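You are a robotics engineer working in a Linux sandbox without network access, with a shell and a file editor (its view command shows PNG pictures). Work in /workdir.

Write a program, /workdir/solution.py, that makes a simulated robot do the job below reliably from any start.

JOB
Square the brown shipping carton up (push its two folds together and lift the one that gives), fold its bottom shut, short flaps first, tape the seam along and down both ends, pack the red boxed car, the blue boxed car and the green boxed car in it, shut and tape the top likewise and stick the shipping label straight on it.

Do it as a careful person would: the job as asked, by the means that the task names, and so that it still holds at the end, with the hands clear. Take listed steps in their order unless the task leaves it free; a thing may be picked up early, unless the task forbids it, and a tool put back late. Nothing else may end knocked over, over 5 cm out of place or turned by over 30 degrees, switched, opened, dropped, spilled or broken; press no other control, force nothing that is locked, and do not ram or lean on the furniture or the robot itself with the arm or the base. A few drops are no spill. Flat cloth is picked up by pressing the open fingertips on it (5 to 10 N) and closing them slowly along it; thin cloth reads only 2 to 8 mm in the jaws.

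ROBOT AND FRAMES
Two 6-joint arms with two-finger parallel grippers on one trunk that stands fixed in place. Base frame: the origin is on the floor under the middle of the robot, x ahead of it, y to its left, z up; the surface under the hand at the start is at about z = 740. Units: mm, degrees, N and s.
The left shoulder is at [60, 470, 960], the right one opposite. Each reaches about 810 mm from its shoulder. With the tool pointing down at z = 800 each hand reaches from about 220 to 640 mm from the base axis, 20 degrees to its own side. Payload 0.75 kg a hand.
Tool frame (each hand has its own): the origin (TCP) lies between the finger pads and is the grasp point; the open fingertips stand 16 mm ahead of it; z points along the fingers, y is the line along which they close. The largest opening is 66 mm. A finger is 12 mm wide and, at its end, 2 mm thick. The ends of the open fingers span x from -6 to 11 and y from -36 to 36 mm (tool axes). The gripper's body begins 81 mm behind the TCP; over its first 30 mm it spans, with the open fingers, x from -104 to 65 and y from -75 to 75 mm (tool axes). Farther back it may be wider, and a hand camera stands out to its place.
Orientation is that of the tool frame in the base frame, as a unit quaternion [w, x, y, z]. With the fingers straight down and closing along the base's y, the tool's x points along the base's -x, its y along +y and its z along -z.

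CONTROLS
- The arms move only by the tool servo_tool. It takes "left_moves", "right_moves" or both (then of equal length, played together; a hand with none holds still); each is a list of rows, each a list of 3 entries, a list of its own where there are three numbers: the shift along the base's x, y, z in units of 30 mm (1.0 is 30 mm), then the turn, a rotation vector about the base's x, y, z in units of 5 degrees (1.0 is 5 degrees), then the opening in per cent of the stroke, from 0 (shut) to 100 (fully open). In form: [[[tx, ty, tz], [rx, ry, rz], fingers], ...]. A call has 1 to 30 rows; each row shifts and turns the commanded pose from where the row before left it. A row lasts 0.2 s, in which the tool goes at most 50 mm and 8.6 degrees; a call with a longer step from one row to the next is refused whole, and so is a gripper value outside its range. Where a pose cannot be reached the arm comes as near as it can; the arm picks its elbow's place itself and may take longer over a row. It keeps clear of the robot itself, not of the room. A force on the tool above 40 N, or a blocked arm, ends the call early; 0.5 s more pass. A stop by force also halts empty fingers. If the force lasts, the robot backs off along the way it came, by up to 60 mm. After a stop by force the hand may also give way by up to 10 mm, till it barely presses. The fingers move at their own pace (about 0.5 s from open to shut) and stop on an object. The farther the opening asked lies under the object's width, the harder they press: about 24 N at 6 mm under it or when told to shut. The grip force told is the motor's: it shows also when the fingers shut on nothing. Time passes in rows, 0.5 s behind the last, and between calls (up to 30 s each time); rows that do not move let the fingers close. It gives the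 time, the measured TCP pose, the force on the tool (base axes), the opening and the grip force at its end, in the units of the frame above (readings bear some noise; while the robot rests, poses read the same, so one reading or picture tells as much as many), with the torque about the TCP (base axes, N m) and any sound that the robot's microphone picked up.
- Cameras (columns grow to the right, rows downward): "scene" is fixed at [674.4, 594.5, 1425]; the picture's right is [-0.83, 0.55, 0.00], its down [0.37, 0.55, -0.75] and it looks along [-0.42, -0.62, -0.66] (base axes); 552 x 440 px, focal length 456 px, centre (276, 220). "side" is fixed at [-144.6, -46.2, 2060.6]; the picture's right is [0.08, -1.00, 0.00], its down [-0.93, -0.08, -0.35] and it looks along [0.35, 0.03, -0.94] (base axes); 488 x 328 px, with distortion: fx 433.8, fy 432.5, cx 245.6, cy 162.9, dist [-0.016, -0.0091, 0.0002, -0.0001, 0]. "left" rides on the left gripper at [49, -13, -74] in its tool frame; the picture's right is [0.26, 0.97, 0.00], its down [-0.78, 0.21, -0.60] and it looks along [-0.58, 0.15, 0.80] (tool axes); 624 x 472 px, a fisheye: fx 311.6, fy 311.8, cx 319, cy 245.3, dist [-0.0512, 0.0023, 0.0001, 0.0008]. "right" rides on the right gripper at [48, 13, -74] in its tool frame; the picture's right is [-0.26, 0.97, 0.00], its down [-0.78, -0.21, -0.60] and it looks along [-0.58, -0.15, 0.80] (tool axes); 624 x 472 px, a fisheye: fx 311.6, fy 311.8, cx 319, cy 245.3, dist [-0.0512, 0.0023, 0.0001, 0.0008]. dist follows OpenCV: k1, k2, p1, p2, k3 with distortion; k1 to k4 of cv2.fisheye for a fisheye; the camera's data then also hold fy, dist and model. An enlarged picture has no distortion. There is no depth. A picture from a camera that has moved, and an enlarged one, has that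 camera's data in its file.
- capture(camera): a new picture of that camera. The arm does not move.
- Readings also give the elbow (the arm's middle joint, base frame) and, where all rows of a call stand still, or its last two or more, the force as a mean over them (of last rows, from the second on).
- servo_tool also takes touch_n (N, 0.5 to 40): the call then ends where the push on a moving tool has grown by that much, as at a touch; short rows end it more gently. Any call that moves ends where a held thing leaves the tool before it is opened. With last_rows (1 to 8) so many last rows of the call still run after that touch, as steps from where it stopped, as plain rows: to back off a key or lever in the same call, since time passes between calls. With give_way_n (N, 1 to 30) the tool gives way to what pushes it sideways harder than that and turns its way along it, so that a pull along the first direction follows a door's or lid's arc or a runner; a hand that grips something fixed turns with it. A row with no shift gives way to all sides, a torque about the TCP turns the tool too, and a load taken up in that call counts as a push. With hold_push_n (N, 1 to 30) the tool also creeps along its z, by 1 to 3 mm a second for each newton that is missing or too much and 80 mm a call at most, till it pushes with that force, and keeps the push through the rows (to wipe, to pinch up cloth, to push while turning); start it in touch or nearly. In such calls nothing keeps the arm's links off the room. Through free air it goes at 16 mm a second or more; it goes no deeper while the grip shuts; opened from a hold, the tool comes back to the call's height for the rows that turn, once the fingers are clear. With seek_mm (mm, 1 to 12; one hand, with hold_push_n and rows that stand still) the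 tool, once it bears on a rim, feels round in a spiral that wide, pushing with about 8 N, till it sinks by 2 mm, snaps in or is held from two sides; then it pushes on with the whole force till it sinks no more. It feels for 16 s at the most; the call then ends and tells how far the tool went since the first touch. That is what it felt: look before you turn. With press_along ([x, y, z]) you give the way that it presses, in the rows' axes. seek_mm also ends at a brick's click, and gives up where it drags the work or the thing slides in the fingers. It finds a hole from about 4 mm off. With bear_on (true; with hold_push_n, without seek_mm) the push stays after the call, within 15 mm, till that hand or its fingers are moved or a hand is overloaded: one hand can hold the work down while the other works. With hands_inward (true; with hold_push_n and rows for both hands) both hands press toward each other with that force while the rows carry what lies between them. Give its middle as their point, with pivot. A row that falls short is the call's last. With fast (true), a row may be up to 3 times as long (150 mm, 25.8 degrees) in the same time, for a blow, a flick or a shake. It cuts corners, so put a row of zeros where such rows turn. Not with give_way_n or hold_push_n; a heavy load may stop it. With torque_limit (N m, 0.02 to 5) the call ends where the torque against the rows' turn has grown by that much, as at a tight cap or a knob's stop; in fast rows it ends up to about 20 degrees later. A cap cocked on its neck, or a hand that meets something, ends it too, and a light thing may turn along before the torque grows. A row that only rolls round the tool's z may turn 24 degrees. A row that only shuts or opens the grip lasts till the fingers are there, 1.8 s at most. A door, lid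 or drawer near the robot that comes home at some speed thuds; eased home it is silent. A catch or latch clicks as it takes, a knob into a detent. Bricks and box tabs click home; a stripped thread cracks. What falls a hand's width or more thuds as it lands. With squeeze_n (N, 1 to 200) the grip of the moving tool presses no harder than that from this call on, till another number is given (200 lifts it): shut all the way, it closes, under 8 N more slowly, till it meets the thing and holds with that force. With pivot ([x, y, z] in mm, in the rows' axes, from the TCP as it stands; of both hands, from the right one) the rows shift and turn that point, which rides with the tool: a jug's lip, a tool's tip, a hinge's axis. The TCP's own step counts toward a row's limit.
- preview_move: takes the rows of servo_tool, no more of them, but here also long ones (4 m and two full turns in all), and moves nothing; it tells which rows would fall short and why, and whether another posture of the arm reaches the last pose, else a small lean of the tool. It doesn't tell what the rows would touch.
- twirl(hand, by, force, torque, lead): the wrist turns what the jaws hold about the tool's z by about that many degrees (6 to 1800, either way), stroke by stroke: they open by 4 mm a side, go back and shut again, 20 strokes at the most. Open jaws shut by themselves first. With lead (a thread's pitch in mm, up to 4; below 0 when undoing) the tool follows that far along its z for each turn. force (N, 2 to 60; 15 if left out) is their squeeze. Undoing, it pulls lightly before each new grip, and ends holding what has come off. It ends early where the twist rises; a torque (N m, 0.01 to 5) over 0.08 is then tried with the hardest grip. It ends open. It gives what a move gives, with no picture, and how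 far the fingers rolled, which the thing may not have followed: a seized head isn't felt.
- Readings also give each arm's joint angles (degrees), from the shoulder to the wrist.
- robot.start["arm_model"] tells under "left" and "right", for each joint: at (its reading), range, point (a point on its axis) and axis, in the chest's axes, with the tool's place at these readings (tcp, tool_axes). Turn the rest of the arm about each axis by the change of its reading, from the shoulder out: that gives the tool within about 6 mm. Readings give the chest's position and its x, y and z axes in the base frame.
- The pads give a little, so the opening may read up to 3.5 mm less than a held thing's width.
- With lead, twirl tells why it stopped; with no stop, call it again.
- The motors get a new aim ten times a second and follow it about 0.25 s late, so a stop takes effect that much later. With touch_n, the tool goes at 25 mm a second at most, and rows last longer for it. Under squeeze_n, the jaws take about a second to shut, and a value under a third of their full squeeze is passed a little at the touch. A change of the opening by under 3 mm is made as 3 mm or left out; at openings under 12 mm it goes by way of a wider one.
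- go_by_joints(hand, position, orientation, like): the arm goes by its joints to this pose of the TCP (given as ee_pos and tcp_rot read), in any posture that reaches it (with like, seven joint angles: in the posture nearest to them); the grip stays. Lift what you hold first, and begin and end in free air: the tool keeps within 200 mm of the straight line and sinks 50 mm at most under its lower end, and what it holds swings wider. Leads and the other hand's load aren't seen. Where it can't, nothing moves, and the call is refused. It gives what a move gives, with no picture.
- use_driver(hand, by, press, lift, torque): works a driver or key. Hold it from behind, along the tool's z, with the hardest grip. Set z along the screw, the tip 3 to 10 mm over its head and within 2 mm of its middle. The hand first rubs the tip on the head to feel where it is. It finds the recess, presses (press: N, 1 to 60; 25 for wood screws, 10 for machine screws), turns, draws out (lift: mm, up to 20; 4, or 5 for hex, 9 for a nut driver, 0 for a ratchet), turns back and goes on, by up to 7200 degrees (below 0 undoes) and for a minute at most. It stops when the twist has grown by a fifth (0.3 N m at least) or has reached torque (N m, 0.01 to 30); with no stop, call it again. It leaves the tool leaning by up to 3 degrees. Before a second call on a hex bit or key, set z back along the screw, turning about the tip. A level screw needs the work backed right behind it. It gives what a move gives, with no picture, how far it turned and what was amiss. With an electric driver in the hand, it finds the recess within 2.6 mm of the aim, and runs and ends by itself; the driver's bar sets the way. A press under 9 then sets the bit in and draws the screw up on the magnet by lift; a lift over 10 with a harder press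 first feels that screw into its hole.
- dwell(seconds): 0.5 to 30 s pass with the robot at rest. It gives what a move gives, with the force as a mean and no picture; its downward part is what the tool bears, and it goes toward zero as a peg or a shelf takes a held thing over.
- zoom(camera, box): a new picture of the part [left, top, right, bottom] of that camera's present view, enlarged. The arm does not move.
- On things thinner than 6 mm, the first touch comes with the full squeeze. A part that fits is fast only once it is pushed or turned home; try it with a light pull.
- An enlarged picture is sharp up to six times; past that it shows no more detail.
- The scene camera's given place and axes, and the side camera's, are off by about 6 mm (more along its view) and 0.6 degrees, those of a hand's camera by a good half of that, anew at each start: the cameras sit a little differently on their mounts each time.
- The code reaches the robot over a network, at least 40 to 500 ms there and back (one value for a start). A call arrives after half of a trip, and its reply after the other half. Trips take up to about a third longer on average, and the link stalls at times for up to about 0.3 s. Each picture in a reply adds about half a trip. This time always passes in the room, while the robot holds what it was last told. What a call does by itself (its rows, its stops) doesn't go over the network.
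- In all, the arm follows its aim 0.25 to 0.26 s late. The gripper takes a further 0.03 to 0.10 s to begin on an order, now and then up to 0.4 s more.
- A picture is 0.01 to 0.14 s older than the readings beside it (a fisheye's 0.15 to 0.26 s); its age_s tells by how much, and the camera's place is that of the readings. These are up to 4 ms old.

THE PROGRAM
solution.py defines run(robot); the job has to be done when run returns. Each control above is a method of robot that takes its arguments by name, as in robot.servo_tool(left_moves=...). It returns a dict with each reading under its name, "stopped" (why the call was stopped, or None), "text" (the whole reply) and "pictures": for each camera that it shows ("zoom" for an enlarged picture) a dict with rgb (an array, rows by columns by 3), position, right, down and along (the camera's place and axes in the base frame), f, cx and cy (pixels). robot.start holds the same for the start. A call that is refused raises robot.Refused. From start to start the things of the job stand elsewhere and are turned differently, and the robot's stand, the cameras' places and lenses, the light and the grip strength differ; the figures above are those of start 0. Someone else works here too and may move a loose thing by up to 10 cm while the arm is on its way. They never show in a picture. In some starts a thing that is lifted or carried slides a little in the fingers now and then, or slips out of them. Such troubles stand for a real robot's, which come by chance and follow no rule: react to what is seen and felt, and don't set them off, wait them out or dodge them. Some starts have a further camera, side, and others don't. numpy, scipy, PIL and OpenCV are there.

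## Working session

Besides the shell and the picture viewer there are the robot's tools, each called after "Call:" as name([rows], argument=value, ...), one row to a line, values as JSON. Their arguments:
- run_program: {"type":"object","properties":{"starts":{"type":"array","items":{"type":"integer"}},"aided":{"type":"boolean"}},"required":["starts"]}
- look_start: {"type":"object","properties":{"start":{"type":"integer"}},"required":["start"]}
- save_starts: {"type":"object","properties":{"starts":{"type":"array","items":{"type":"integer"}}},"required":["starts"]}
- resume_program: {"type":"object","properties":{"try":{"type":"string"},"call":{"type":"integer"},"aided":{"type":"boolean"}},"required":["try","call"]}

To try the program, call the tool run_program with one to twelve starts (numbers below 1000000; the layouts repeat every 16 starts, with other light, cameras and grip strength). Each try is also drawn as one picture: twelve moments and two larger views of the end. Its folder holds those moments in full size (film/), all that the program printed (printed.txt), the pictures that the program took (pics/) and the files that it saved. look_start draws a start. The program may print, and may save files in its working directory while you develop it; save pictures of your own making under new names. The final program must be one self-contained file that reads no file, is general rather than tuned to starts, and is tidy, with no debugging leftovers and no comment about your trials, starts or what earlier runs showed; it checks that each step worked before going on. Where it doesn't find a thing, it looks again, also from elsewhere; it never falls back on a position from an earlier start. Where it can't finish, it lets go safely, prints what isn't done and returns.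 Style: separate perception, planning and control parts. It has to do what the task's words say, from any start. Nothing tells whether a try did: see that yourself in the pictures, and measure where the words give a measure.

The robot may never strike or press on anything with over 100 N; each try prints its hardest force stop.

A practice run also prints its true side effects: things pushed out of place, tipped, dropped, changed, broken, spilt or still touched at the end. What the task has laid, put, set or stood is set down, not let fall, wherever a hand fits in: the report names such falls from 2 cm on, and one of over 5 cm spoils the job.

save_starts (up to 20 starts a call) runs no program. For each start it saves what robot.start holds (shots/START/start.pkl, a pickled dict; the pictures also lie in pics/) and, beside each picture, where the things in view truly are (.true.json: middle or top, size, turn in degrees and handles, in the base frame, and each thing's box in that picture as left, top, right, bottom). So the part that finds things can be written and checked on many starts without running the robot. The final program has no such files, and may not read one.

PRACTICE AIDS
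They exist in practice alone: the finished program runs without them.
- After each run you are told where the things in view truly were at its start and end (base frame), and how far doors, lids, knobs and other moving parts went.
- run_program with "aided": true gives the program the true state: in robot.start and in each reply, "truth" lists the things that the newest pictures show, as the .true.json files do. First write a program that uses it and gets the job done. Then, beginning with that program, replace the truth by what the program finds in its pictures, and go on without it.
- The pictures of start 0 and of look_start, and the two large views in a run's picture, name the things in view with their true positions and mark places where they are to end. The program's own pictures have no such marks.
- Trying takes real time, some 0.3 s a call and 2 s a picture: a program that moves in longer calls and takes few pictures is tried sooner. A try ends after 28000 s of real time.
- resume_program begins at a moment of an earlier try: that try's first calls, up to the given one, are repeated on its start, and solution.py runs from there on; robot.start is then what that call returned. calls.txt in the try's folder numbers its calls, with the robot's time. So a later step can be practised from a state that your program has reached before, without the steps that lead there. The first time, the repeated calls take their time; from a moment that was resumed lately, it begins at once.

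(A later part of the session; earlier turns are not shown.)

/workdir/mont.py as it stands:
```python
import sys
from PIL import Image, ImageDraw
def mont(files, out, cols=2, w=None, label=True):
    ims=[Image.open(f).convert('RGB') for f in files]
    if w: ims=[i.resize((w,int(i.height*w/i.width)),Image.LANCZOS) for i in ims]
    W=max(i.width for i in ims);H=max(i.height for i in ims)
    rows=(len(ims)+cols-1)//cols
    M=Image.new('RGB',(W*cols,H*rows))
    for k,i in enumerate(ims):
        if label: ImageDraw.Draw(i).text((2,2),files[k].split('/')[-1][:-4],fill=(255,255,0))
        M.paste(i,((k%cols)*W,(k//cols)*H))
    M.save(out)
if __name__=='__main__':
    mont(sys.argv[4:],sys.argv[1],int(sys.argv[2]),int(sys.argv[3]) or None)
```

View /workdir/m.png

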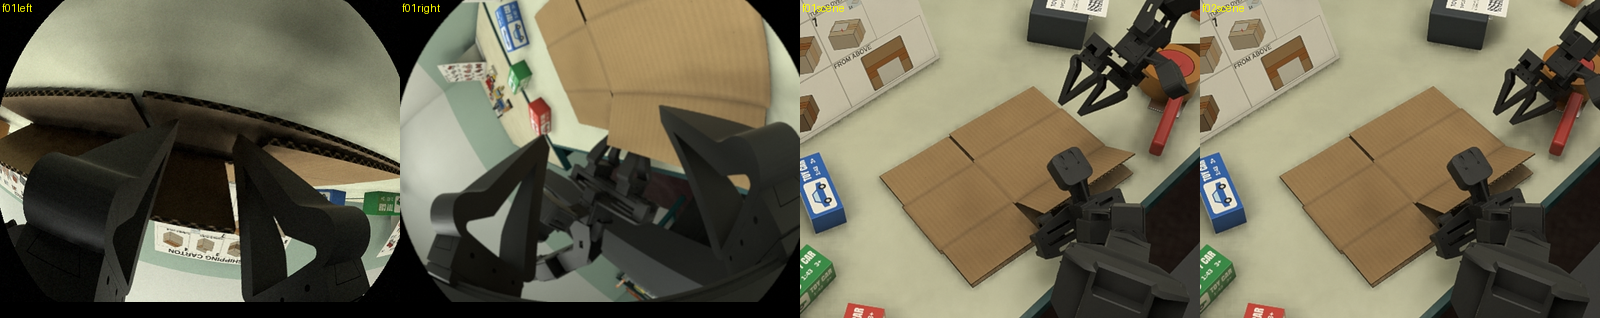

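```bash
cd /workdir && ls && wc -l src/* && cat src/k_ctrl.py
```

```text
__pycache__
cal1.py
cal2.py
cal3.py
exp
fr.py
fr2.py
fr3.py
lay.py
m.png
mk.sh
mont.py
pics
runs
shots
show.sh
solution.py
src
start0
tl.py
  226 src/a_geom.py
   65 src/b_cam.py
  194 src/c_perc.py
   84 src/dev.py
  137 src/f_space.py
   46 src/g_post.py
  233 src/k_ctrl.py
   37 src/p_job.py
 1022 total


# ---------------------------------------------------------------- control

ROW_SECONDS = 0.2
STROKE = 66.0


class Trouble(Exception):
    """A step did not come off."""


class Arm:
    """One arm: where it truly is (pose), where it is meant to be (aim) and what it was told (sent).

    Its joints sag under gravity and stick within a dead band, so orders lead the aim by both."""

    GIVE = vec(0.13, 0.143, 0.167, 0.58, 0.58, 0.58)
    STICK = vec(0.14, 0.28, 0.26, 0.15, 0.15, 0.15)
    STICK_UNDER_LOAD = vec(0, 0.06, 0.03, 0.1, 0.1, 0.1)

    def __init__(self, side):
        self.side = side
        self.errors = ArmErrors(side)
        self.sent = None
        self.load = None
        self.burden = np.zeros((0, 4))
        self.grip = STROKE

    def read(self, reply):
        key = self.side + "_"
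        self.reading = Pose(reply[key + "ee_pos"], from_quat(reply[key + "tcp_rot"]))
        self.joints = np.array(reply[key + "joint angles"], float)[[0, 1, 3, 4, 5, 6]]
        self.force = np.array(reply.get(key + "mean force", reply[key + "ft_force"]), float)
        self.opening = float(reply[key + "opening"])
        if self.sent is None:
            self.give_in()

    @property
    def pose(self):
        return self.errors.tool(self.joints) @ arm_chain(self.side, self.joints)[2].inv() @ self.reading

    def hand(self, opening=None):
        """Balls that make up the hand and what it holds."""
        return np.concatenate([hand_balls(self.side, self.grip if opening is None else opening), self.burden])

    def balls(self):
        return arm_balls(self.side, self.posture, self.errors, self.hand())

    def give_in(self):
        """Take the present place as the aim, as the robot does after a stop."""
        self.sent, self.aim, self.posture = self.reading, self.pose, self.joints
        self.lean, self.trim, self.push = np.zeros(6), np.zeros(6), np.zeros(3)

    def recalibrate(self, errors):
        self.errors, self.aim = errors, errors.tool(self.posture)

    def order(self, aim, push):
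        """Take on a new aim and a force to push with there; returns the pose to ask for."""
        joints = self.errors.joints(aim, self.posture)
        if joints is None:
            raise Trouble(f"the {self.side} arm cannot reach {aim.p.round()}")
        torques = joint_torques(self.side, joints, self.load, push)
        bracing = self.GIVE * (joint_torques(self.side, joints, self.load, self.push) - torques)
        self.lean = np.clip(self.lean + (joints - self.posture + bracing) / 0.1, -1, 1)
        self.aim, self.posture, self.push = aim, joints, push
        lead = self.lean * (self.STICK + self.STICK_UNDER_LOAD * np.abs(torques)) - self.GIVE * torques
        return arm_chain(self.side, joints + lead + self.trim)[2]

    def row(self, aim, push):
        """The row of servo_tool that heads for an aim."""
        order = self.order(aim, push)
        shift, spun = order.p - self.sent.p, to_rotvec(order.R @ self.sent.R.T)
        shift *= min(1.0, 49.0 / max(np.linalg.norm(shift), 1e-9))
        spun *= min(1.0, 8.5 / max(np.linalg.norm(spun), 1e-9))
        self.sent = moved_camera(self.sent, np.append(shift, spun))
        return [np.round(shift / 30, 6).tolist(), np.round(spun / 5, 6).tolist(), self.grip / STROKE * 100]

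    def correct(self):
        """Lead each joint further toward its aim by what it now falls short."""
        miss = np.clip(self.posture - self.errors.joints(self.pose, self.posture), -2, 2)
        astray = np.abs(miss) > 0.08
        self.trim = self.trim + np.where(astray & (self.lean * np.sign(miss) > 0.5), miss, 0)
        self.lean = np.where(astray, np.sign(miss), self.lean)


class Rig:
    """The robot's controls, in terms of true poses."""

    def __init__(self, robot):
        self.robot = robot
        self.arms = {side: Arm(side) for side in SIDES}
        self.left, self.right = self.arms["left"], self.arms["right"]
        self.fixed = {name: View(picture) for name, picture in robot.start["pictures"].items()
                      if name not in SIDES}
        self.corrections = {name: Pose() for name in self.fixed}
        self.things = {}
        self.note(robot.start)

    def note(self, reply):
        self.reply = reply
        for arm in self.arms.values():
            arm.read(reply)
        return reply

    def steps(self, paths, speed, spin):
        """One aim per row for each hand, through its waypoints, the hands keeping step."""
        aims = {side: [self.arms[side].aim] for side in paths}
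        for leg in range(max(len(path) for path in paths.values())):
            ends = {side: path[min(leg, len(path) - 1)] for side, path in paths.items()}
            gaps = [aims[side][-1].gap(end) for side, end in ends.items()]
            count = max(1, int(np.ceil(max(max(mm / speed, deg / spin) for mm, deg in gaps) / ROW_SECONDS)))
            for side, end in ends.items():
                start = aims[side][-1]
                aims[side] += [start.toward(end, (k + 1) / count) for k in range(count)]
        return {side: poses[1:] for side, poses in aims.items()}

    def move(self, paths=None, grips=None, pushes=None, speed=180.0, spin=35.0, rest=0, **options):
        """Straight moves through waypoints, openings in mm, pushes in N; returns why they were stopped, or None."""
        paths = {side: [path] if isinstance(path, Pose) else list(path) for side, path in (paths or {}).items()}
        for side, grip in (grips or {}).items():
            self.arms[side].grip = float(np.clip(grip, 0, STROKE))
            paths.setdefault(side, [self.arms[side].aim])
        for side in pushes or {}:
            paths.setdefault(side, [self.arms[side].aim] * 3)
        return self.play(self.steps(paths, speed, spin), rest, pushes, **options)

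    def play(self, aims, rest=0, pushes=None, **options):
        """Send one row for each aim; each hand's push changes evenly on the way."""
        plans = {}
        for side, poses in aims.items():
            now = self.arms[side].push
            plan = list(zip(poses, np.linspace(now, (pushes or {}).get(side, now), len(poses) + 1)[1:]))
            plans[side] = plan + plan[-1:] * rest
        for first in range(0, len(next(iter(plans.values()))), 30):
            rows = {side + "_moves": [self.arms[side].row(aim, push) for aim, push in plan[first:first + 30]]
                    for side, plan in plans.items()}
            stopped = self.note(self.robot.servo_tool(**rows, **options))["stopped"]
            if stopped:
                for side in aims:
                    self.arms[side].give_in()
                return stopped
        return None

    def settle(self, *sides, within=1.5, tries=3):
        """Trim out what is left between aim and place."""
        for _ in range(tries):
            astray = [arm for arm in map(self.arms.get, sides) if max(arm.aim.gap(arm.pose)) > within]
            if not astray:
                return
            for arm in astray:
                arm.correct()
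            self.play({arm.side: [arm.aim] for arm in astray}, rest=1)

    def room(self, side, without=(), opening=None, alone=False):
        """What an arm has to keep clear of, leaving out the things whose names begin as given."""
        arm, other = self.arms[side], self.arms[SIDES[side == "left"]]
        boxes = {name: box for name, box in {**FIXTURES, **self.things}.items() if not name.startswith(tuple(without))}
        return Room(side, arm.errors, arm.hand(opening), boxes, None if alone else other.balls())

    def go(self, side, goal, grip=None, without=(), rest=0, pace=1.0):
        """Take an arm round all known things to a posture, or to a pose by its nearest posture."""
        arm = self.arms[side]
        room = self.room(side, without, None if grip is None else max(grip, arm.grip))
        goals = [goal]
        if isinstance(goal, Pose):
            goals = sorted((q for q in arm.errors.solutions(goal) if joint_margin(q) > 2 and abs(q[4]) > WRIST_BENT),
                           key=lambda q: np.abs(q - arm.posture).sum())
        route = next(filter(None, (room.route(arm.posture, q) for q in goals)), None)
        if route is None:
            raise Trouble(f"the {side} arm finds no way")
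        arm.grip = arm.grip if grip is None else grip
        stopped = self.travel(side, route, rest, pace)
        if stopped:
            raise Trouble(f"the {side} arm was stopped on its way: {stopped}")

    def travel(self, side, route, rest=0, pace=1.0):
        """Move by the joints through postures; where the wrist is nearly straight, rows won't do."""
        arm, postures = self.arms[side], []
        arm.trim = np.zeros(6)
        route = [arm.posture] + list(np.reshape(route, (-1, 6)))
        for a, b in zip(route, route[1:]):
            probes = [arm.errors.tool(q) for q in np.linspace(a, b, 9)]
            mm, deg = 8 * np.max([p.gap(q) for p, q in zip(probes, probes[1:])], axis=0)
            count = int(max(mm / 215, deg / 38, np.abs(b - a).max() / 46) / pace / ROW_SECONDS) + 1
            postures += list(np.linspace(a, b, count + 1)[1:])
        while postures:
            bent = [q[4] * np.sign(arm.posture[4]) > WRIST_BENT for q in postures]
            count = bent.index(False) if False in bent else len(bent)
            rows, postures = [arm.errors.tool(q) for q in postures[:count]], postures[count:]
            stopped = rows and self.play({side: rows}, 0 if postures else rest, {side: np.zeros(3)})
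            if postures and not stopped:
                count = next((k for k, q in enumerate(postures) if abs(q[4]) > WRIST_BENT), len(postures) - 1)
                stopped = self.swing(side, postures[count])
                postures = postures[min(count + 1, len(postures) - 1):] if abs(arm.posture[4]) > WRIST_BENT else []
            if stopped:
                return stopped
        return None

    def swing(self, side, joints):
        """Go to a posture by the joints."""
        arm, pose = self.arms[side], arm_chain(side, joints)[2]
        stopped = self.note(self.robot.go_by_joints(
            hand=side, position=pose.p.tolist(), orientation=to_quat(pose.R),
            like=np.insert(joints, 2, 0.0).tolist()))["stopped"]
        arm.give_in()
        if not stopped:
            arm.sent, arm.aim, arm.posture = pose, arm.errors.tool(joints), joints
        return stopped

    def place(self, camera, view):
        """Give a view its true camera pose."""
        if camera in self.arms:
            arm = self.arms[camera]
            view.mount = arm.reading.inv() @ view.pose
            lens = hand_camera(camera)
            view.pose = arm.pose @ lens @ arm.errors.mount @ lens.inv() @ view.mount
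        else:
            view.pose = self.corrections[camera] @ view.pose
        return view

    def look(self, camera):
        return self.place(camera, View(self.robot.capture(camera=camera)["pictures"][camera]))

    def look_closer(self, camera, point, radius):
        """An enlarged picture from a fixed camera of a ball about a point; None if it is out of view."""
        whole = self.fixed[camera]
        half = whole.f[0] * radius / np.linalg.norm(point - whole.pose.p)
        centre = whole.pixels(point)
        box = np.append(np.maximum(centre - half, 0), np.minimum(centre + half, whole.size))
        if min(box[2:] - box[:2]) < 20:
            return None
        return self.place(camera, View(self.robot.zoom(camera=camera, box=box.round().tolist())["pictures"]["zoom"]))
```

```bash
cd /workdir && cat src/dev.py && cat exp/e12.py && cat src/p_job.py && cat mk.sh show.sh
```

```text
# ---------------------------------------------------------------- dev helpers
import pickle, time, sys
from PIL import Image
np.set_printoptions(precision=1, suppress=True, linewidth=200)
_log=None
def log(*a):
    global _log
    if _log is None: _log=open('log.txt','w')
    print(*a,file=_log,flush=True)
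def save_view(v, name, **extra):
    Image.fromarray(v.rgb).save(name + '.png')
    d=dict(p=v.pose.p,R=v.pose.R,f=v.f,c=v.c,fisheye=v.fisheye,dist=v.dist); d.update(extra)
    pickle.dump(d, open(name + '.pkl', 'wb'))
def load_view(name):
    name=name[:-4] if name.endswith(('.png','.pkl')) else name
    d=pickle.load(open(name+'.pkl','rb'))
    v=View.__new__(View); v.rgb=np.array(Image.open(name+'.png').convert('RGB'))
    v.pose=Pose(d['p'],d['R']); v.f=d['f']; v.c=d['c']; v.fisheye=d['fisheye']; v.dist=d['dist']; v.size=vec(v.rgb.shape[1],v.rgb.shape[0]); v.extra=d
    return v
def short(n): return n.replace('brown shipping ','').replace('carton ','')
class Spy:
    """counts calls, keeps truth"""
    def __init__(s,robot): s._r=robot; s.start=robot.start; s.Refused=robot.Refused; s.n=0; s.truth={}; s.fresh={}; s.take(robot.start)
    def take(s,r):
        if 'truth' in r: s.fresh={short(t['name']):t for t in r['truth']}; s.truth.update(s.fresh)
    def __getattr__(s,k):
        f=getattr(s._r,k)
        def g(**kw):
            r=f(**kw); s.n+=1; s.take(r); return r
        return g
def snap(rig, cam, name, at=None, radius=200):
    v=rig.look(cam) if at is None else rig.look_closer(cam,np.asarray(at,float),radius)
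    save_view(v,name,arms={s:(a.pose.p,a.pose.R,a.joints,a.opening,a.force) for s,a in rig.arms.items()},truth=dict(rig.robot.truth),cam=cam)
    return v
def checkpoint(rig,name,**kw):
    """state for resume_program at this call"""
    r=rig.robot.dwell(seconds=0.5); rig.note(r)
    d=dict(arms={s:{k:(v.values if k=='errors' else (v.p,v.R) if isinstance(v,Pose) else v) for k,v in a.__dict__.items()} for s,a in rig.arms.items()},
           fixed={k:{a:((b.p,b.R) if isinstance(b,Pose) else b) for a,b in v.__dict__.items()} for k,v in rig.fixed.items()},corr={k:(v.p,v.R) for k,v in rig.corrections.items()},things={k:(b.frame.p,b.frame.R,b.half*2) for k,b in rig.things.items()},n=rig.robot.n,truth=rig.robot.truth,kw=kw)
    pickle.dump(d,open('ck_'+name+'.pkl','wb')); log('CHECKPOINT',name,'call',rig.robot.n,'clock',r['clock'])
def mkrig(robot,ck=None):
    robot=Spy(robot)
    if ck is None: return Rig(robot)
    d=pickle.load(open('/workdir/runs/'+ck+'.pkl','rb')); robot.n=d['n']; robot.truth={**d['truth'],**robot.truth}
    robot.start=dict(robot.start); robot.start.setdefault('pictures',{})
    rig=Rig(robot); P=lambda v: Pose(*v) if isinstance(v,tuple) else v
    for s,a in d['arms'].items(): rig.arms[s].__dict__.update({k:(ArmErrors(s,v) if k=='errors' else P(v)) for k,v in a.items()})
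    rig.fixed={}
    for k,v in d['fixed'].items(): w=View.__new__(View); w.__dict__={a:P(b) for a,b in v.items()}; rig.fixed[k]=w
    rig.corrections={k:Pose(*v) for k,v in d['corr'].items()}; rig.things={k:Box(Pose(*v[:2]),v[2]) for k,v in d.get('things',{}).items()}; rig.kw=d['kw']; rig.note(robot.start)
    return rig
def st(rig,tag='',stop=None,sides=SIDES):
    s=f'{tag} #{rig.robot.n} '
    for k in sides:
        a=rig.arms[k]; s+=f'|{k[0]} p{a.pose.p} e{a.pose.p-a.aim.p}{to_rotvec(a.pose.R@a.aim.R.T)} F{a.force.round().astype(int)} o{a.opening}'
    snd=[l for l in rig.reply['text'].split('\n') if not l.startswith(('left_','right_','clock','chest','left joints allow','right joints allow','stopped'))]
    log(' '.join(s.split()), stop or '', snd or '')
def angles(rig,cam='side',kinds=('carton',)):
    rig.robot.capture(camera=cam); T=dict(rig.robot.fresh)
    if 'carton' not in T or not any(k in T for k in ('left wall','right wall')): rig.robot.capture(camera='scene'); T.update(rig.robot.fresh)
    if 'left wall' not in T and 'right wall' in T: T['left wall']=T['right wall']
    s=' '.join(''.join(w[0] for w in k.split())+'=%g'%t['now'] for k,t in sorted(T.items()) if 'now' in t and abs(t['now'])>0.9 and k not in ('back wall','right wall'))
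    for k in kinds:
        if k in T: t=T[k]; s+=f" {k}{[int(x) for x in t.get('centre',t.get('top'))]} y{t['yaw']:.0f} t{t.get('tilt','')}"
    log('    ',s)
def tip_pose(point,R,tip=(3,0,17)): return Pose(np.asarray(point,float)-R@vec(*tip),R)
def tthings(rig):
    for k,t in rig.robot.truth.items():
        if 'size' in t and 'centre' in t and k not in('carton','shipping label'): rig.things[k]=Box(Pose(t['centre'],rot_z(t['yaw'])),t['size'])
def tight(rig,side,pose,without=(),opening=None):
    room=rig.room(side,without,opening); out=[]
    for q in rig.arms[side].errors.solutions(pose):
        g=room.gaps(q); n=room.names+['arm']; out.append(f"{q.round().astype(int)} m{joint_margin(q):.0f} "+' '.join(f'{n[k]}:{g[k]:.0f}' for k in np.argsort(g)[:3]))
    log('tight',side,' | '.join(out))
def film(rig,at,radius=260,cams=('scene',)):
    rig.nf=getattr(rig,'nf',0)+1
    for c in cams: snap(rig,c,f'f{rig.nf:02d}{c}',at if c in rig.fixed else None,radius)

def zoomh(rig,cam,name,box):
    v=rig.place(cam,View(rig.robot.zoom(camera=cam,box=[float(b) for b in box])['pictures']['zoom']))
    save_view(v,name,arms={s:(a.pose.p,a.pose.R,a.joints,a.opening,a.force) for s,a in rig.arms.items()},truth=dict(rig.robot.truth),cam=cam); return v
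def tcarton(rig):
    t=rig.robot.truth['carton']; return Pose(t['centre'][:2]+[740],rot_z(t['yaw']))
def run(robot):
    rig=mkrig(robot,'024_start1/ck_raised'); C=tcarton(rig); u,v=C.x,C.y; z0=rig.kw['z0']
    RD=axes_zx(turn(v,40)@-EZ,u); tp=lambda p,R: tip_pose(p,R,(9,0,17))
    rig.move({'right':tp(C.at(75,15,30),RD)},pushes={'right':0*EZ},speed=60)
    rig.move({'right':[tp(C.at(80,45,30),RD),tp(C.at(80,45,13),RD)]},speed=60)
    rig.move(pushes={'right':-20*EZ},rest=1)
    RL=axes_zx(turn(u,50)@-EZ,u); sy=-np.sign(RL[2,1]); tip=(3,35*sy,17)
    L=lambda vv,z,uu=75: tip_pose(C.at(uu,vv,z),RL,tip)
    A=lambda a,r=60: L(-53-r*np.cos(np.radians(a)),7+r*np.sin(np.radians(a)))
    s=rig.move({'left':[L(-135,8),L(-113,8)]+[A(a) for a in range(10,71,10)]},speed=50,rest=1); st(rig,'arc',s,['left']); angles(rig)
    rig.note(rig.robot.dwell(seconds=20)); st(rig,'held',s,['left']); angles(rig)
    s=rig.move({'left':[A(50),A(20,55),L(-135,20)]},speed=60,rest=1); angles(rig); C=tcarton(rig)
    RP=axes_zx(turn(u,45)@-EZ,-v); P=lambda vv,z: tp(C.at(75,vv,z),RP)
    rig.things['carton']=Box.between(C,(-100,-126,0),(245,126,55))
    rig.go('left',P(-150,20),grip=30); rig.settle('left'); del rig.things['carton']
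    s=rig.move({'left':[P(-140,10),P(-104,10),P(-104,4)]},speed=40,rest=1); st(rig,'in',s,['left']); angles(rig)
    s=rig.move(pushes={'left':-24*EZ},rest=1); st(rig,'pin',s,['left'])
    s=rig.move({'right':rig.right.aim.shifted(0,0,50)},pushes={'right':0*EZ})
    angles(rig); C=tcarton(rig); u,v=C.x,C.y
    RR=axes_zx(turn(v,48)@-EZ,v); sr=-np.sign(RR[2,1]); tr=(3,35*sr,17)
    R=lambda uu,z: tip_pose(C.at(uu,-20,z),RR,tr)
    rig.go('right',R(252,25),rest=1); rig.settle('right')
    s=rig.move({'right':R(252,2)},speed=40)
    checkpoint(rig,'pinned',C=(C.p,C.R))
    s=rig.move({'right':R(240,1.8)},speed=20,rest=1); st(rig,'in',s); angles(rig)
    def W(a): p=vec(100,0,3.7)+rot_y(-a+2)@vec(139,0,-2); return R(p[0],p[2])
    for a in (10,20,30,40,50):
        s=rig.move({'right':W(a)},speed=40,rest=1); st(rig,f'up{a}',s,['right']); angles(rig)
        if s: break
    film(rig,C.at(70,0,40),cams=('left','right','scene'))
    s=rig.move({'right':[W(30),W(15),W(15).shifted(u*40)]},speed=60,rest=1); angles(rig); rig.robot.dwell(seconds=3); angles(rig); film(rig,C.at(70,0,40))
    checkpoint(rig,'open',C=(C.p,C.R))


# ---------------------------------------------------------------- the job

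def survey(rig):
    """Find the flat carton and use it to calibrate both arms and the fixed cameras."""
    views = [View(picture) for picture in rig.robot.start["pictures"].values()]
    for side in SIDES:
        rig.swing(side, rest_joints(side))
    carton, _ = spot_flat_carton(views + [rig.look(name) for name in rig.fixed])
    errors, shots = {side: ArmErrors(side) for side in SIDES}, []
    for side in SIDES:
        arm, known = rig.arms[side], 0
        for joints in survey_postures(side, carton, 9):
            rig.travel(side, joints, rest=2)
            view = rig.look(side)
            sighting = sight_flat_carton(view, carton, 45 if known < 3 else 25)
            log(side, joints, arm.joints - joints, sighting is not None)
            if sighting:
                exact = nearest_joints(side, arm.reading, arm.joints)
                shots.append((side, exact, view.mount, sighting))
                known += 1
                if known <= 3:
                    carton, errors, _ = calibrate_arms(shots, carton, errors)
                    arm.recalibrate(errors[side])
        rig.travel(side, rest_joints(side))
    carton, errors, misfits = calibrate_arms(shots, carton, errors)
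    log(misfits, carton.p, yaw_of(carton.x), [e.values for e in errors.values()])
    for side in SIDES:
        rig.arms[side].recalibrate(errors[side])
    for name in rig.fixed:
        view = rig.look_closer(name, carton.at(SHORT / 2, 0, 0), 260)
        sighting = view and sight_flat_carton(view, carton, 45)
        if sighting:
            rig.corrections[name] = calibrate_fixed_camera(view, carton, sighting)
            log(name, (rig.corrections[name] @ view.pose).gap(view.pose))
    return carton
#!/bin/bash
cat src/[a-z]_*.py src/dev.py "$@" > solution.py && python3 -m py_compile solution.py
#!/bin/bash
d=$(ls -d runs/* | tail -1); echo $d; cut -c1-${3:-260} $d/log.txt; grep -A12 Traceback $d/printed.txt | tail -8
rm -f m.png; ls $d/f[0-9]*.png >/dev/null 2>&1 && python3 mont.py m.png ${1:-4} ${2:-480} $d/f[0-9]*.png
exit 0
```

```bash
cd /workdir && cat src/a_geom.py src/b_cam.py src/f_space.py src/g_post.py
```

```text
import numpy as np
import cv2
from scipy.spatial.transform import Rotation
from scipy.optimize import least_squares
from scipy.spatial.distance import cdist
from scipy import ndimage

# ---------------------------------------------------------------- geometry

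EX, EY, EZ = np.eye(3)


def vec(*values):
    return np.array(values, float)


def unit(v):
    v = np.asarray(v, float)
    return v / np.linalg.norm(v)


def turn(axis, degrees):
    return Rotation.from_rotvec(unit(axis) * np.radians(degrees)).as_matrix()


def from_rotvec(degrees):
    return Rotation.from_rotvec(np.radians(degrees)).as_matrix()


def to_rotvec(R):
    return np.degrees(Rotation.from_matrix(R).as_rotvec())


def from_quat(q):
    return Rotation.from_quat([q[1], q[2], q[3], q[0]]).as_matrix()


def to_quat(R):
    x, y, z, w = Rotation.from_matrix(R).as_quat()
    return [float(w), float(x), float(y), float(z)]


def wrap(degrees, period=360.0):
    return (degrees + period / 2) % period - period / 2


def heading(degrees):
    a = np.radians(degrees)
    return vec(np.cos(a), np.sin(a), 0.0)


def yaw_of(v):
    return float(np.degrees(np.arctan2(v[1], v[0])))


def axes_zy(z, y):
    """Tool axes with the fingers along z, closing as nearly as possible along y."""
    z = unit(z)
    x = unit(np.cross(y, z))
    return np.column_stack([x, np.cross(z, x), z])


def axes_zx(z, x):
    """Tool axes with the fingers along z and the camera side as nearly as possible along x."""
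    return axes_zy(z, np.cross(z, x))


class Pose:
    """A rigid frame: origin p (mm) and axes R."""

    def __init__(self, p=(0, 0, 0), R=None):
        self.p = np.array(p, float)
        self.R = np.eye(3) if R is None else np.array(R, float)

    def __matmul__(self, other):
        return Pose(self.p + self.R @ other.p, self.R @ other.R)

    def inv(self):
        return Pose(-self.R.T @ self.p, self.R.T)

    def at(self, *local):
        """Base coordinates of a point, or of an array of points, given in this frame."""
        local = np.asarray(local[0] if len(local) == 1 else local, float)
        return local @ self.R.T + self.p

    def local(self, points):
        return (np.asarray(points, float) - self.p) @ self.R

    def shifted(self, *by):
        return Pose(self.p + np.asarray(by[0] if len(by) == 1 else by, float), self.R)

    def advanced(self, mm):
        return self.shifted(self.z * mm)

    def turned(self, axis, degrees, about=None):
        about = self.p if about is None else np.asarray(about, float)
        R = turn(axis, degrees)
        return Pose(about + R @ (self.p - about), R @ self.R)

    def toward(self, other, share):
        return Pose(self.p + share * (other.p - self.p),
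                    from_rotvec(share * to_rotvec(other.R @ self.R.T)) @ self.R)

    def gap(self, other):
        """Distance (mm) and angle (degrees) to another pose."""
        return (float(np.linalg.norm(other.p - self.p)),
                float(np.linalg.norm(to_rotvec(other.R @ self.R.T))))

    x = property(lambda self: self.R[:, 0])
    y = property(lambda self: self.R[:, 1])
    z = property(lambda self: self.R[:, 2])


# ---------------------------------------------------------------- arm kinematics

SIDES = ("left", "right")
SIDE = {"left": -1.0, "right": 1.0}
UPPER_ARM, UPPER_BEND, FOREARM, HAND = 305.9, 11.31, 300.0, 199.7
FINGERTIP = vec(3, 0, 17)
WRIST_BENT = 9.0
JOINT_LOW = vec(-175, -104, 2, -175, -105, -175)
JOINT_HIGH = vec(175, 70, 178, 175, 126, 175)


def shoulder(side):
    return vec(60, -470 * SIDE[side], 960)


def rot_y(degrees):
    c, s = np.cos(np.radians(degrees)), np.sin(np.radians(degrees))
    return np.array([[c, 0, s], [0, 1, 0], [-s, 0, c]])


def rot_z(degrees):
    c, s = np.cos(np.radians(degrees)), np.sin(np.radians(degrees))
    return np.array([[c, -s, 0], [s, c, 0], [0, 0, 1]])


def arm_chain(side, q):
    """Elbow, wrist and tool pose for six joint angles."""
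    s = SIDE[side]
    base = rot_z(s * q[0])
    elbow = shoulder(side) + base @ rot_y(q[1] + UPPER_BEND)[:, 2] * UPPER_ARM
    fore = base @ rot_y(q[1] + q[2])
    wrist = elbow + fore[:, 2] * FOREARM
    R = fore @ rot_z(s * q[3]) @ rot_y(q[4]) @ rot_z(s * q[5])
    return elbow, wrist, Pose(wrist + R[:, 2] * HAND, R)


def arm_solutions(side, pose):
    """Both wrist postures that give a tool pose, joint limits aside; none beyond the reach."""
    s = SIDE[side]
    w = pose.p - pose.z * HAND - shoulder(side)
    reach = np.linalg.norm(w)
    cos_bend = (reach ** 2 - UPPER_ARM ** 2 - FOREARM ** 2) / (2 * UPPER_ARM * FOREARM)
    if abs(cos_bend) >= 1:
        return []
    bend = np.arccos(cos_bend)
    lean = np.arctan2(np.hypot(w[0], w[1]), w[2]) - np.arctan2(
        FOREARM * np.sin(bend), UPPER_ARM + FOREARM * np.cos(bend))
    q0, q1, q2 = yaw_of(w), np.degrees(lean) - UPPER_BEND, np.degrees(bend) + UPPER_BEND
    M = (rot_z(q0) @ rot_y(q1 + q2)).T @ pose.R
    q4 = np.degrees(np.arccos(np.clip(M[2, 2], -1, 1)))
    q3 = np.degrees(np.arctan2(M[1, 2], M[0, 2]))
    q5 = np.degrees(np.arctan2(M[2, 1], -M[2, 0]))
    return [vec(s * q0, q1, q2, s * q3, q4, s * q5),
            vec(s * q0, q1, q2, wrap(s * q3 + 180), -q4, wrap(s * q5 + 180))]


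def joint_torques(side, q, load=None, push=(0, 0, 0)):
    """What gravity and a push of the fingertips put on each joint (N m); a load is (kg, its centre in the tool)."""
    elbow, wrist, tool = arm_chain(side, q)
    s, root = SIDE[side], shoulder(side)
    base = rot_z(s * q[0])
    fore = base @ rot_y(q[1] + q[2])
    axes = np.array([s * EZ, base[:, 1], base[:, 1], s * fore[:, 2], fore @ rot_z(s * q[3])[:, 1], s * tool.z])
    pivots = np.array([root, root, elbow, wrist, wrist, wrist])
    weight = -9.81 * EZ
    forces = [(0.8 * weight, root + 0.7 * (elbow - root), 1), (0.75 * weight, elbow + 0.6 * (wrist - elbow), 2),
              (0.75 * weight, tool.at(-8, 0, -115), 5), (-np.asarray(push, float), tool.at(FINGERTIP), 5)]
    if load:
        forces.append((load[0] * weight, tool.at(load[1]), 5))
    return sum((np.cross(point - pivots, force) * axes).sum(1) * (np.arange(6) <= last)
               for force, point, last in forces) / 1000


def joint_margin(q):
    return float(min((q - JOINT_LOW).min(), (JOINT_HIGH - q).min()))


def nearest_joints(side, pose, joints):
    solutions = arm_solutions(side, pose)
    if not solutions:
        return None
    return min(solutions, key=lambda q: np.abs(wrap(q - joints)).sum())


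def nudge(values):
    """A small rigid motion from three shifts (mm) and three turns (degrees)."""
    return Pose(values[:3], from_rotvec(values[3:6]))


class ArmErrors:
    """How an arm truly differs from its readings: joint zeros, camera mount and foot."""

    SPREAD = vec(1.5, .5, .5, 2, 3, 2.5, 3, 3, 3, .35, .35, .35, 3, 3, 2, .25, .25)

    def __init__(self, side, values=None):
        self.side = side
        self.values = np.zeros(len(self.SPREAD)) if values is None else np.array(values)
        self.zeros = self.values[:6]
        self.mount = nudge(self.values[6:12])
        foot = Pose(shoulder(side))
        self.foot = foot @ nudge(np.append(self.values[12:], 0.0)) @ foot.inv()

    def tool(self, joints):
        """The true tool pose at these joint readings."""
        return self.foot @ arm_chain(self.side, joints + self.zeros)[2]

    def solutions(self, pose):
        """The joint readings at which the tool truly has this pose."""
        return [wrap(q - self.zeros) for q in arm_solutions(self.side, self.foot.inv() @ pose)]

    def joints(self, pose, near):
        solutions = self.solutions(pose)
        return min(solutions, key=lambda q: np.abs(wrap(q - near)).sum()) if solutions else None


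# ---------------------------------------------------------------- camera model

class View:
    """A picture with the model of the camera that took it."""

    def __init__(self, picture):
        self.rgb = np.ascontiguousarray(picture["rgb"])
        R = np.column_stack([picture["right"], picture["down"], picture["along"]])
        self.pose = Pose(picture["position"], Rotation.from_matrix(R).as_matrix())
        self.f = vec(picture["f"], picture.get("fy", picture["f"]))
        self.c = vec(picture["cx"], picture["cy"])
        self.fisheye = picture.get("model") == "fisheye"
        self.dist = np.array(picture.get("dist", np.zeros(5)), float)
        self.size = vec(self.rgb.shape[1], self.rgb.shape[0])

    def _fisheye_radius(self, angle):
        k, a2 = self.dist, angle * angle
        return angle * (1 + a2 * (k[0] + a2 * (k[1] + a2 * (k[2] + a2 * k[3]))))

    def _radial_gain(self, r2):
        return 1 + r2 * (self.dist[0] + r2 * self.dist[1])

    def pixels(self, points, pose=None):
        """Where points of the base frame show, as array indices (column, row)."""
        q = (pose or self.pose).local(points)
        if self.fisheye:
            r = np.maximum(np.hypot(q[..., 0], q[..., 1]), 1e-9)
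            xy = q[..., :2] * (self._fisheye_radius(np.arctan2(r, q[..., 2])) / r)[..., None]
        else:
            xy = q[..., :2] / np.maximum(q[..., 2:], 1e-3)
            xy = xy * self._radial_gain(np.minimum((xy ** 2).sum(-1, keepdims=True), 2.0))
        return xy * self.f + self.c - 0.5

    def rays(self, pixels, pose=None):
        """Unit directions, in the base frame, along which pixels look."""
        xy = (np.asarray(pixels, float) + 0.5 - self.c) / self.f
        if self.fisheye:
            r = np.maximum(np.linalg.norm(xy, axis=-1, keepdims=True), 1e-9)
            angle = r.copy()
            for _ in range(8):
                angle = angle + r - self._fisheye_radius(angle)
            d = np.concatenate([xy / r * np.sin(angle), np.cos(angle)], -1)
        else:
            ideal = xy
            for _ in range(5):
                ideal = xy / self._radial_gain((ideal ** 2).sum(-1, keepdims=True))
            d = np.concatenate([ideal, np.ones_like(xy[..., :1])], -1)
            d /= np.linalg.norm(d, axis=-1, keepdims=True)
        return d @ (pose or self.pose).R.T

    def on_plane(self, pixels, height):
        d = self.rays(pixels)
        return self.pose.p + d * ((height - self.pose.p[2]) / d[..., 2:])

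    def inside(self, pixels, margin=2):
        return np.all((pixels >= margin) & (pixels <= self.size - 1 - margin), axis=-1)


def hand_camera(side):
    """A hand camera's nominal pose in its tool's frame."""
    s = SIDE[side]
    R = np.column_stack([(-0.26 * s, 0.97, 0), (-0.78, -0.21 * s, -0.6), (-0.58, -0.15 * s, 0.8)])
    return Pose((48.5, 13 * s, -74), Rotation.from_matrix(R).as_matrix())


# ---------------------------------------------------------------- planning: room and routes

class Box:
    """A block about the origin of a frame."""

    def __init__(self, frame, size):
        self.frame, self.half = frame, np.asarray(size, float) / 2

    @classmethod
    def between(cls, frame, low, high):
        return cls(frame @ Pose(np.add(low, high) / 2), np.subtract(high, low))

    def balls(self, spacing=22.0):
        """Balls (x, y, z, radius) that fill the block."""
        radius = min(self.half.min(), spacing * 0.7)
        axes = [np.linspace(-h, h, int(np.ceil(2 * h / spacing)) + 1) for h in self.half - radius]
        points = self.frame.at(np.stack(np.meshgrid(*axes), -1).reshape(-1, 3))
        return np.column_stack([points, np.full(len(points), radius)])


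FIXTURES = {"table": Box.between(Pose(), (150, -1500, 600), (1500, 1500, TABLE)),
            "robot": Box.between(Pose(), (-400, -700, 700), (172, 700, 846))}


def hand_balls(side, opening):
    """Balls (x, y, z, radius) that make up a hand, in its tool's frame."""
    finger = [(0, 1.2, 15.5, 1.5), (7, 1.2, 15.5, 1.5), (-1, 3, 8, 3.3), (7, 3, 8, 3.3), (-4, 6, -3, 6), (7, 6, -3, 6),
              (-7, 10, -17, 9), (7, 10, -17, 9), (-10, 15, -34, 12), (9, 15, -34, 12), (-15, 18, -56, 13),
              (16, 18, -56, 13)]
    balls = [(x, s * (opening / 2 + y), z, r) for x, y, z, r in finger for s in (-1, 1)]
    balls += [(x, y, -86, 18) for x in (-15, 8) for y in np.linspace(-60, 60, 7)]
    balls += [(-52, 0, -110, 20), (-72, 0, -100, 24), (-84, 0, -108, 24), (28, 10 * SIDE[side], -84, 10),
              (48.5, 13 * SIDE[side], -74, 14)]
    return np.array(balls + [(0, 0, z, 35) for z in (-120, -147, -174, -198)], float)


def placed(pose, balls):
    return np.column_stack([pose.at(balls[:, :3]), balls[:, 3]])


def arm_balls(side, joints, errors, hand):
    """Balls that make up an arm with its hand, in the base frame."""
    elbow, wrist, tool = arm_chain(side, joints + errors.zeros)
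    links = np.concatenate([np.linspace(wrist, elbow, 9)[1:], np.linspace(elbow, shoulder(side), 6)[1:3]])
    return np.concatenate([placed(tool, hand), np.column_stack([links, np.full(len(links), 36.0)])])


class Room:
    """What one arm has to keep clear of: blocks, and the balls of the other arm."""

    def __init__(self, side, errors, hand, boxes, balls=None):
        self.side, self.errors, self.hand, self.balls = side, errors, hand, balls
        self.names = list(boxes)
        self.axes = np.array([box.frame.R for box in boxes.values()])
        self.middles = np.array([box.frame.p for box in boxes.values()])[:, None]
        self.halves = np.array([box.half for box in boxes.values()])[:, None]

    def gaps(self, joints):
        """The least distance to each block and, last, to the other arm."""
        own = arm_balls(self.side, joints, self.errors, self.hand)
        beyond = np.abs((own[:, :3] - self.middles) @ self.axes) - self.halves
        outside = np.sqrt((np.maximum(beyond, 0) ** 2).sum(-1)) + np.minimum(beyond.max(-1), 0)
        other = np.inf
        if self.balls is not None:
            other = (cdist(own[:, :3], self.balls[:, :3]) - own[:, 3:] - self.balls[:, 3]).min()
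        return np.append((outside - own[:, 3]).min(1), other)

    def follow(self, poses, joints):
        """The postures along a row of tool poses; None where a joint's end or the straight wrist is met."""
        postures = []
        for pose in poses:
            following = self.errors.joints(pose, joints)
            if (following is None or joint_margin(following) < 3 or following[2] < 22 or abs(following[4]) < WRIST_BENT
                    or np.abs(following - joints).max() > 45):
                return None
            postures.append(following)
            joints = following
        return postures

    def route(self, start, goal, margin=28.0):
        """Postures that lead from start to goal, as far from all things as margin or the two ends; else None."""
        ends = [(q, self.gaps(q)) for q in (start, goal)]
        reach = vec(9, 9, 7, 4, 4.5, 2.5)

        def free(q):
            needed = np.min([np.maximum(gaps - 1.5, -8) + 0.2 * max(0, np.linalg.norm((q - end) * reach) - 25)
                             for end, gaps in ends], axis=0)
            return q[2] > 21 and (self.gaps(q) >= np.minimum(margin, needed)).all()

        def joined(a, b):
            count = int(np.linalg.norm((b - a) * reach) / 20) + 2
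            shares = np.linspace(0, 1, count)[1:]
            return all(free(a + share * (b - a)) for share in np.append(shares[count // 2::4], shares))

        def raised(q, height):
            return self.errors.joints(self.errors.tool(q).shifted(0, 0, height), q)

        for height in (0, 60, 140):
            path = [start] + [raised(q, height) for q in (start, goal) if height] + [goal]
            if all(q is not None and joint_margin(q) > 2 for q in path[1:-1]) and all(map(joined, path, path[1:])):
                return self.shortened(path, joined)
        return self.shortened(self.searched(start, goal, joined, reach), joined)

    def searched(self, start, goal, joined, reach):
        """Grow a tree of postures from either end till they meet."""
        chance = np.random.default_rng(1)
        low = np.maximum(np.minimum(start, goal) - vec(35, 45, 45, 60, 50, 50), JOINT_LOW + vec(3, 3, 22, 3, 3, 3))
        high = np.minimum(np.maximum(start, goal) + vec(20, 15, 30, 60, 50, 50), JOINT_HIGH - vec(3, 3, 30, 3, 3, 3))
        trees = [[[start]], [[goal]]]

        def nearest(tree, q):
            return tree[int(np.linalg.norm((np.array([branch[-1] for branch in tree]) - q) * reach, axis=1).argmin())]

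        for attempt in range(2500):
            grown, other = trees[attempt % 2], trees[1 - attempt % 2]
            toward = chance.uniform(low, high)
            branch = nearest(grown, toward)
            step = toward - branch[-1]
            q = branch[-1] + step * min(1, chance.uniform(40, 260) / np.linalg.norm(step * reach))
            if joined(branch[-1], q):
                grown.append(branch + [q])
                meeting = nearest(other, q)
                if joined(q, meeting[-1]):
                    return (grown[-1] + meeting[::-1])[::-1 if attempt % 2 else 1]
        return None

    @staticmethod
    def shortened(path, joined):
        if path is None:
            return None
        at, kept = 0, []
        while at < len(path) - 1:
            at = next((k for k in range(len(path) - 1, at + 1, -1) if joined(path[at], path[k])), at + 1)
            kept.append(path[at])
        return kept


# ---------------------------------------------------------------- planning: postures

DOWN = rot_y(180)
HAND_CORNERS = np.array([(x, y, z) for x in (-104, 65) for y in (-75, 75) for z in (-81, -140)]
                        + [(0, y, 16) for y in (-36, 36)], float)


def rest_joints(side):
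    """A posture out of the way, high over the arm's own side."""
    pose = Pose((300, -430 * SIDE[side], 1040), rot_z(15 * SIDE[side]) @ DOWN)
    return arm_solutions(side, pose)[0]


def camera_at(side, eye, target, down):
    """The tool pose that has the hand's camera look from eye at target, the fingers showing toward down."""
    along = unit(target - eye)
    right = unit(np.cross(down, along))
    return Pose(eye, np.column_stack([right, np.cross(along, right), along])) @ hand_camera(side).inv()


def survey_postures(side, carton, count):
    """Postures, as unlike as may be, from which a hand's camera sees the whole flat carton."""
    middle = carton.at(SHORT / 2, 0, 10)
    found = []
    for bearing in range(0, 360, 30):
        for elevation, distance in ((85, 290), (62, 290), (42, 330), (65, 380)):
            eye = middle + distance * turn(heading(bearing - 90), elevation) @ heading(bearing)
            for roll in range(0, 360, 30):
                pose = camera_at(side, eye, middle, heading(roll) + 0.01 * EZ)
                pose = pose.turned(pose.y, -12, about=eye)
                corners = pose.at(HAND_CORNERS)
                if corners[:, 2].min() < TABLE + 140 or carton.local(corners)[:, 1].max() > 170:
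                    continue
                found += [q for q in arm_solutions(side, pose)
                          if joint_margin(q) > 12 and abs(q[3]) < 80 and abs(q[4]) > 15 and q[2] > 40]
    found = np.array(found)
    scaled = found * vec(2, 1.5, 1, 1, 1, 0.5)
    chosen = [int(np.abs(found[:, 3:] - vec(0, 70, 0)).sum(1).argmin())]
    while len(chosen) < count:
        chosen.append(int(np.linalg.norm(scaled[:, None] - scaled[chosen], axis=2).min(1).argmax()))
    tour = chosen[:1]
    while len(tour) < count:
        tour.append(min(set(chosen) - set(tour), key=lambda k: np.abs(found[k] - found[tour[-1]]).max()))
    return found[tour]
```

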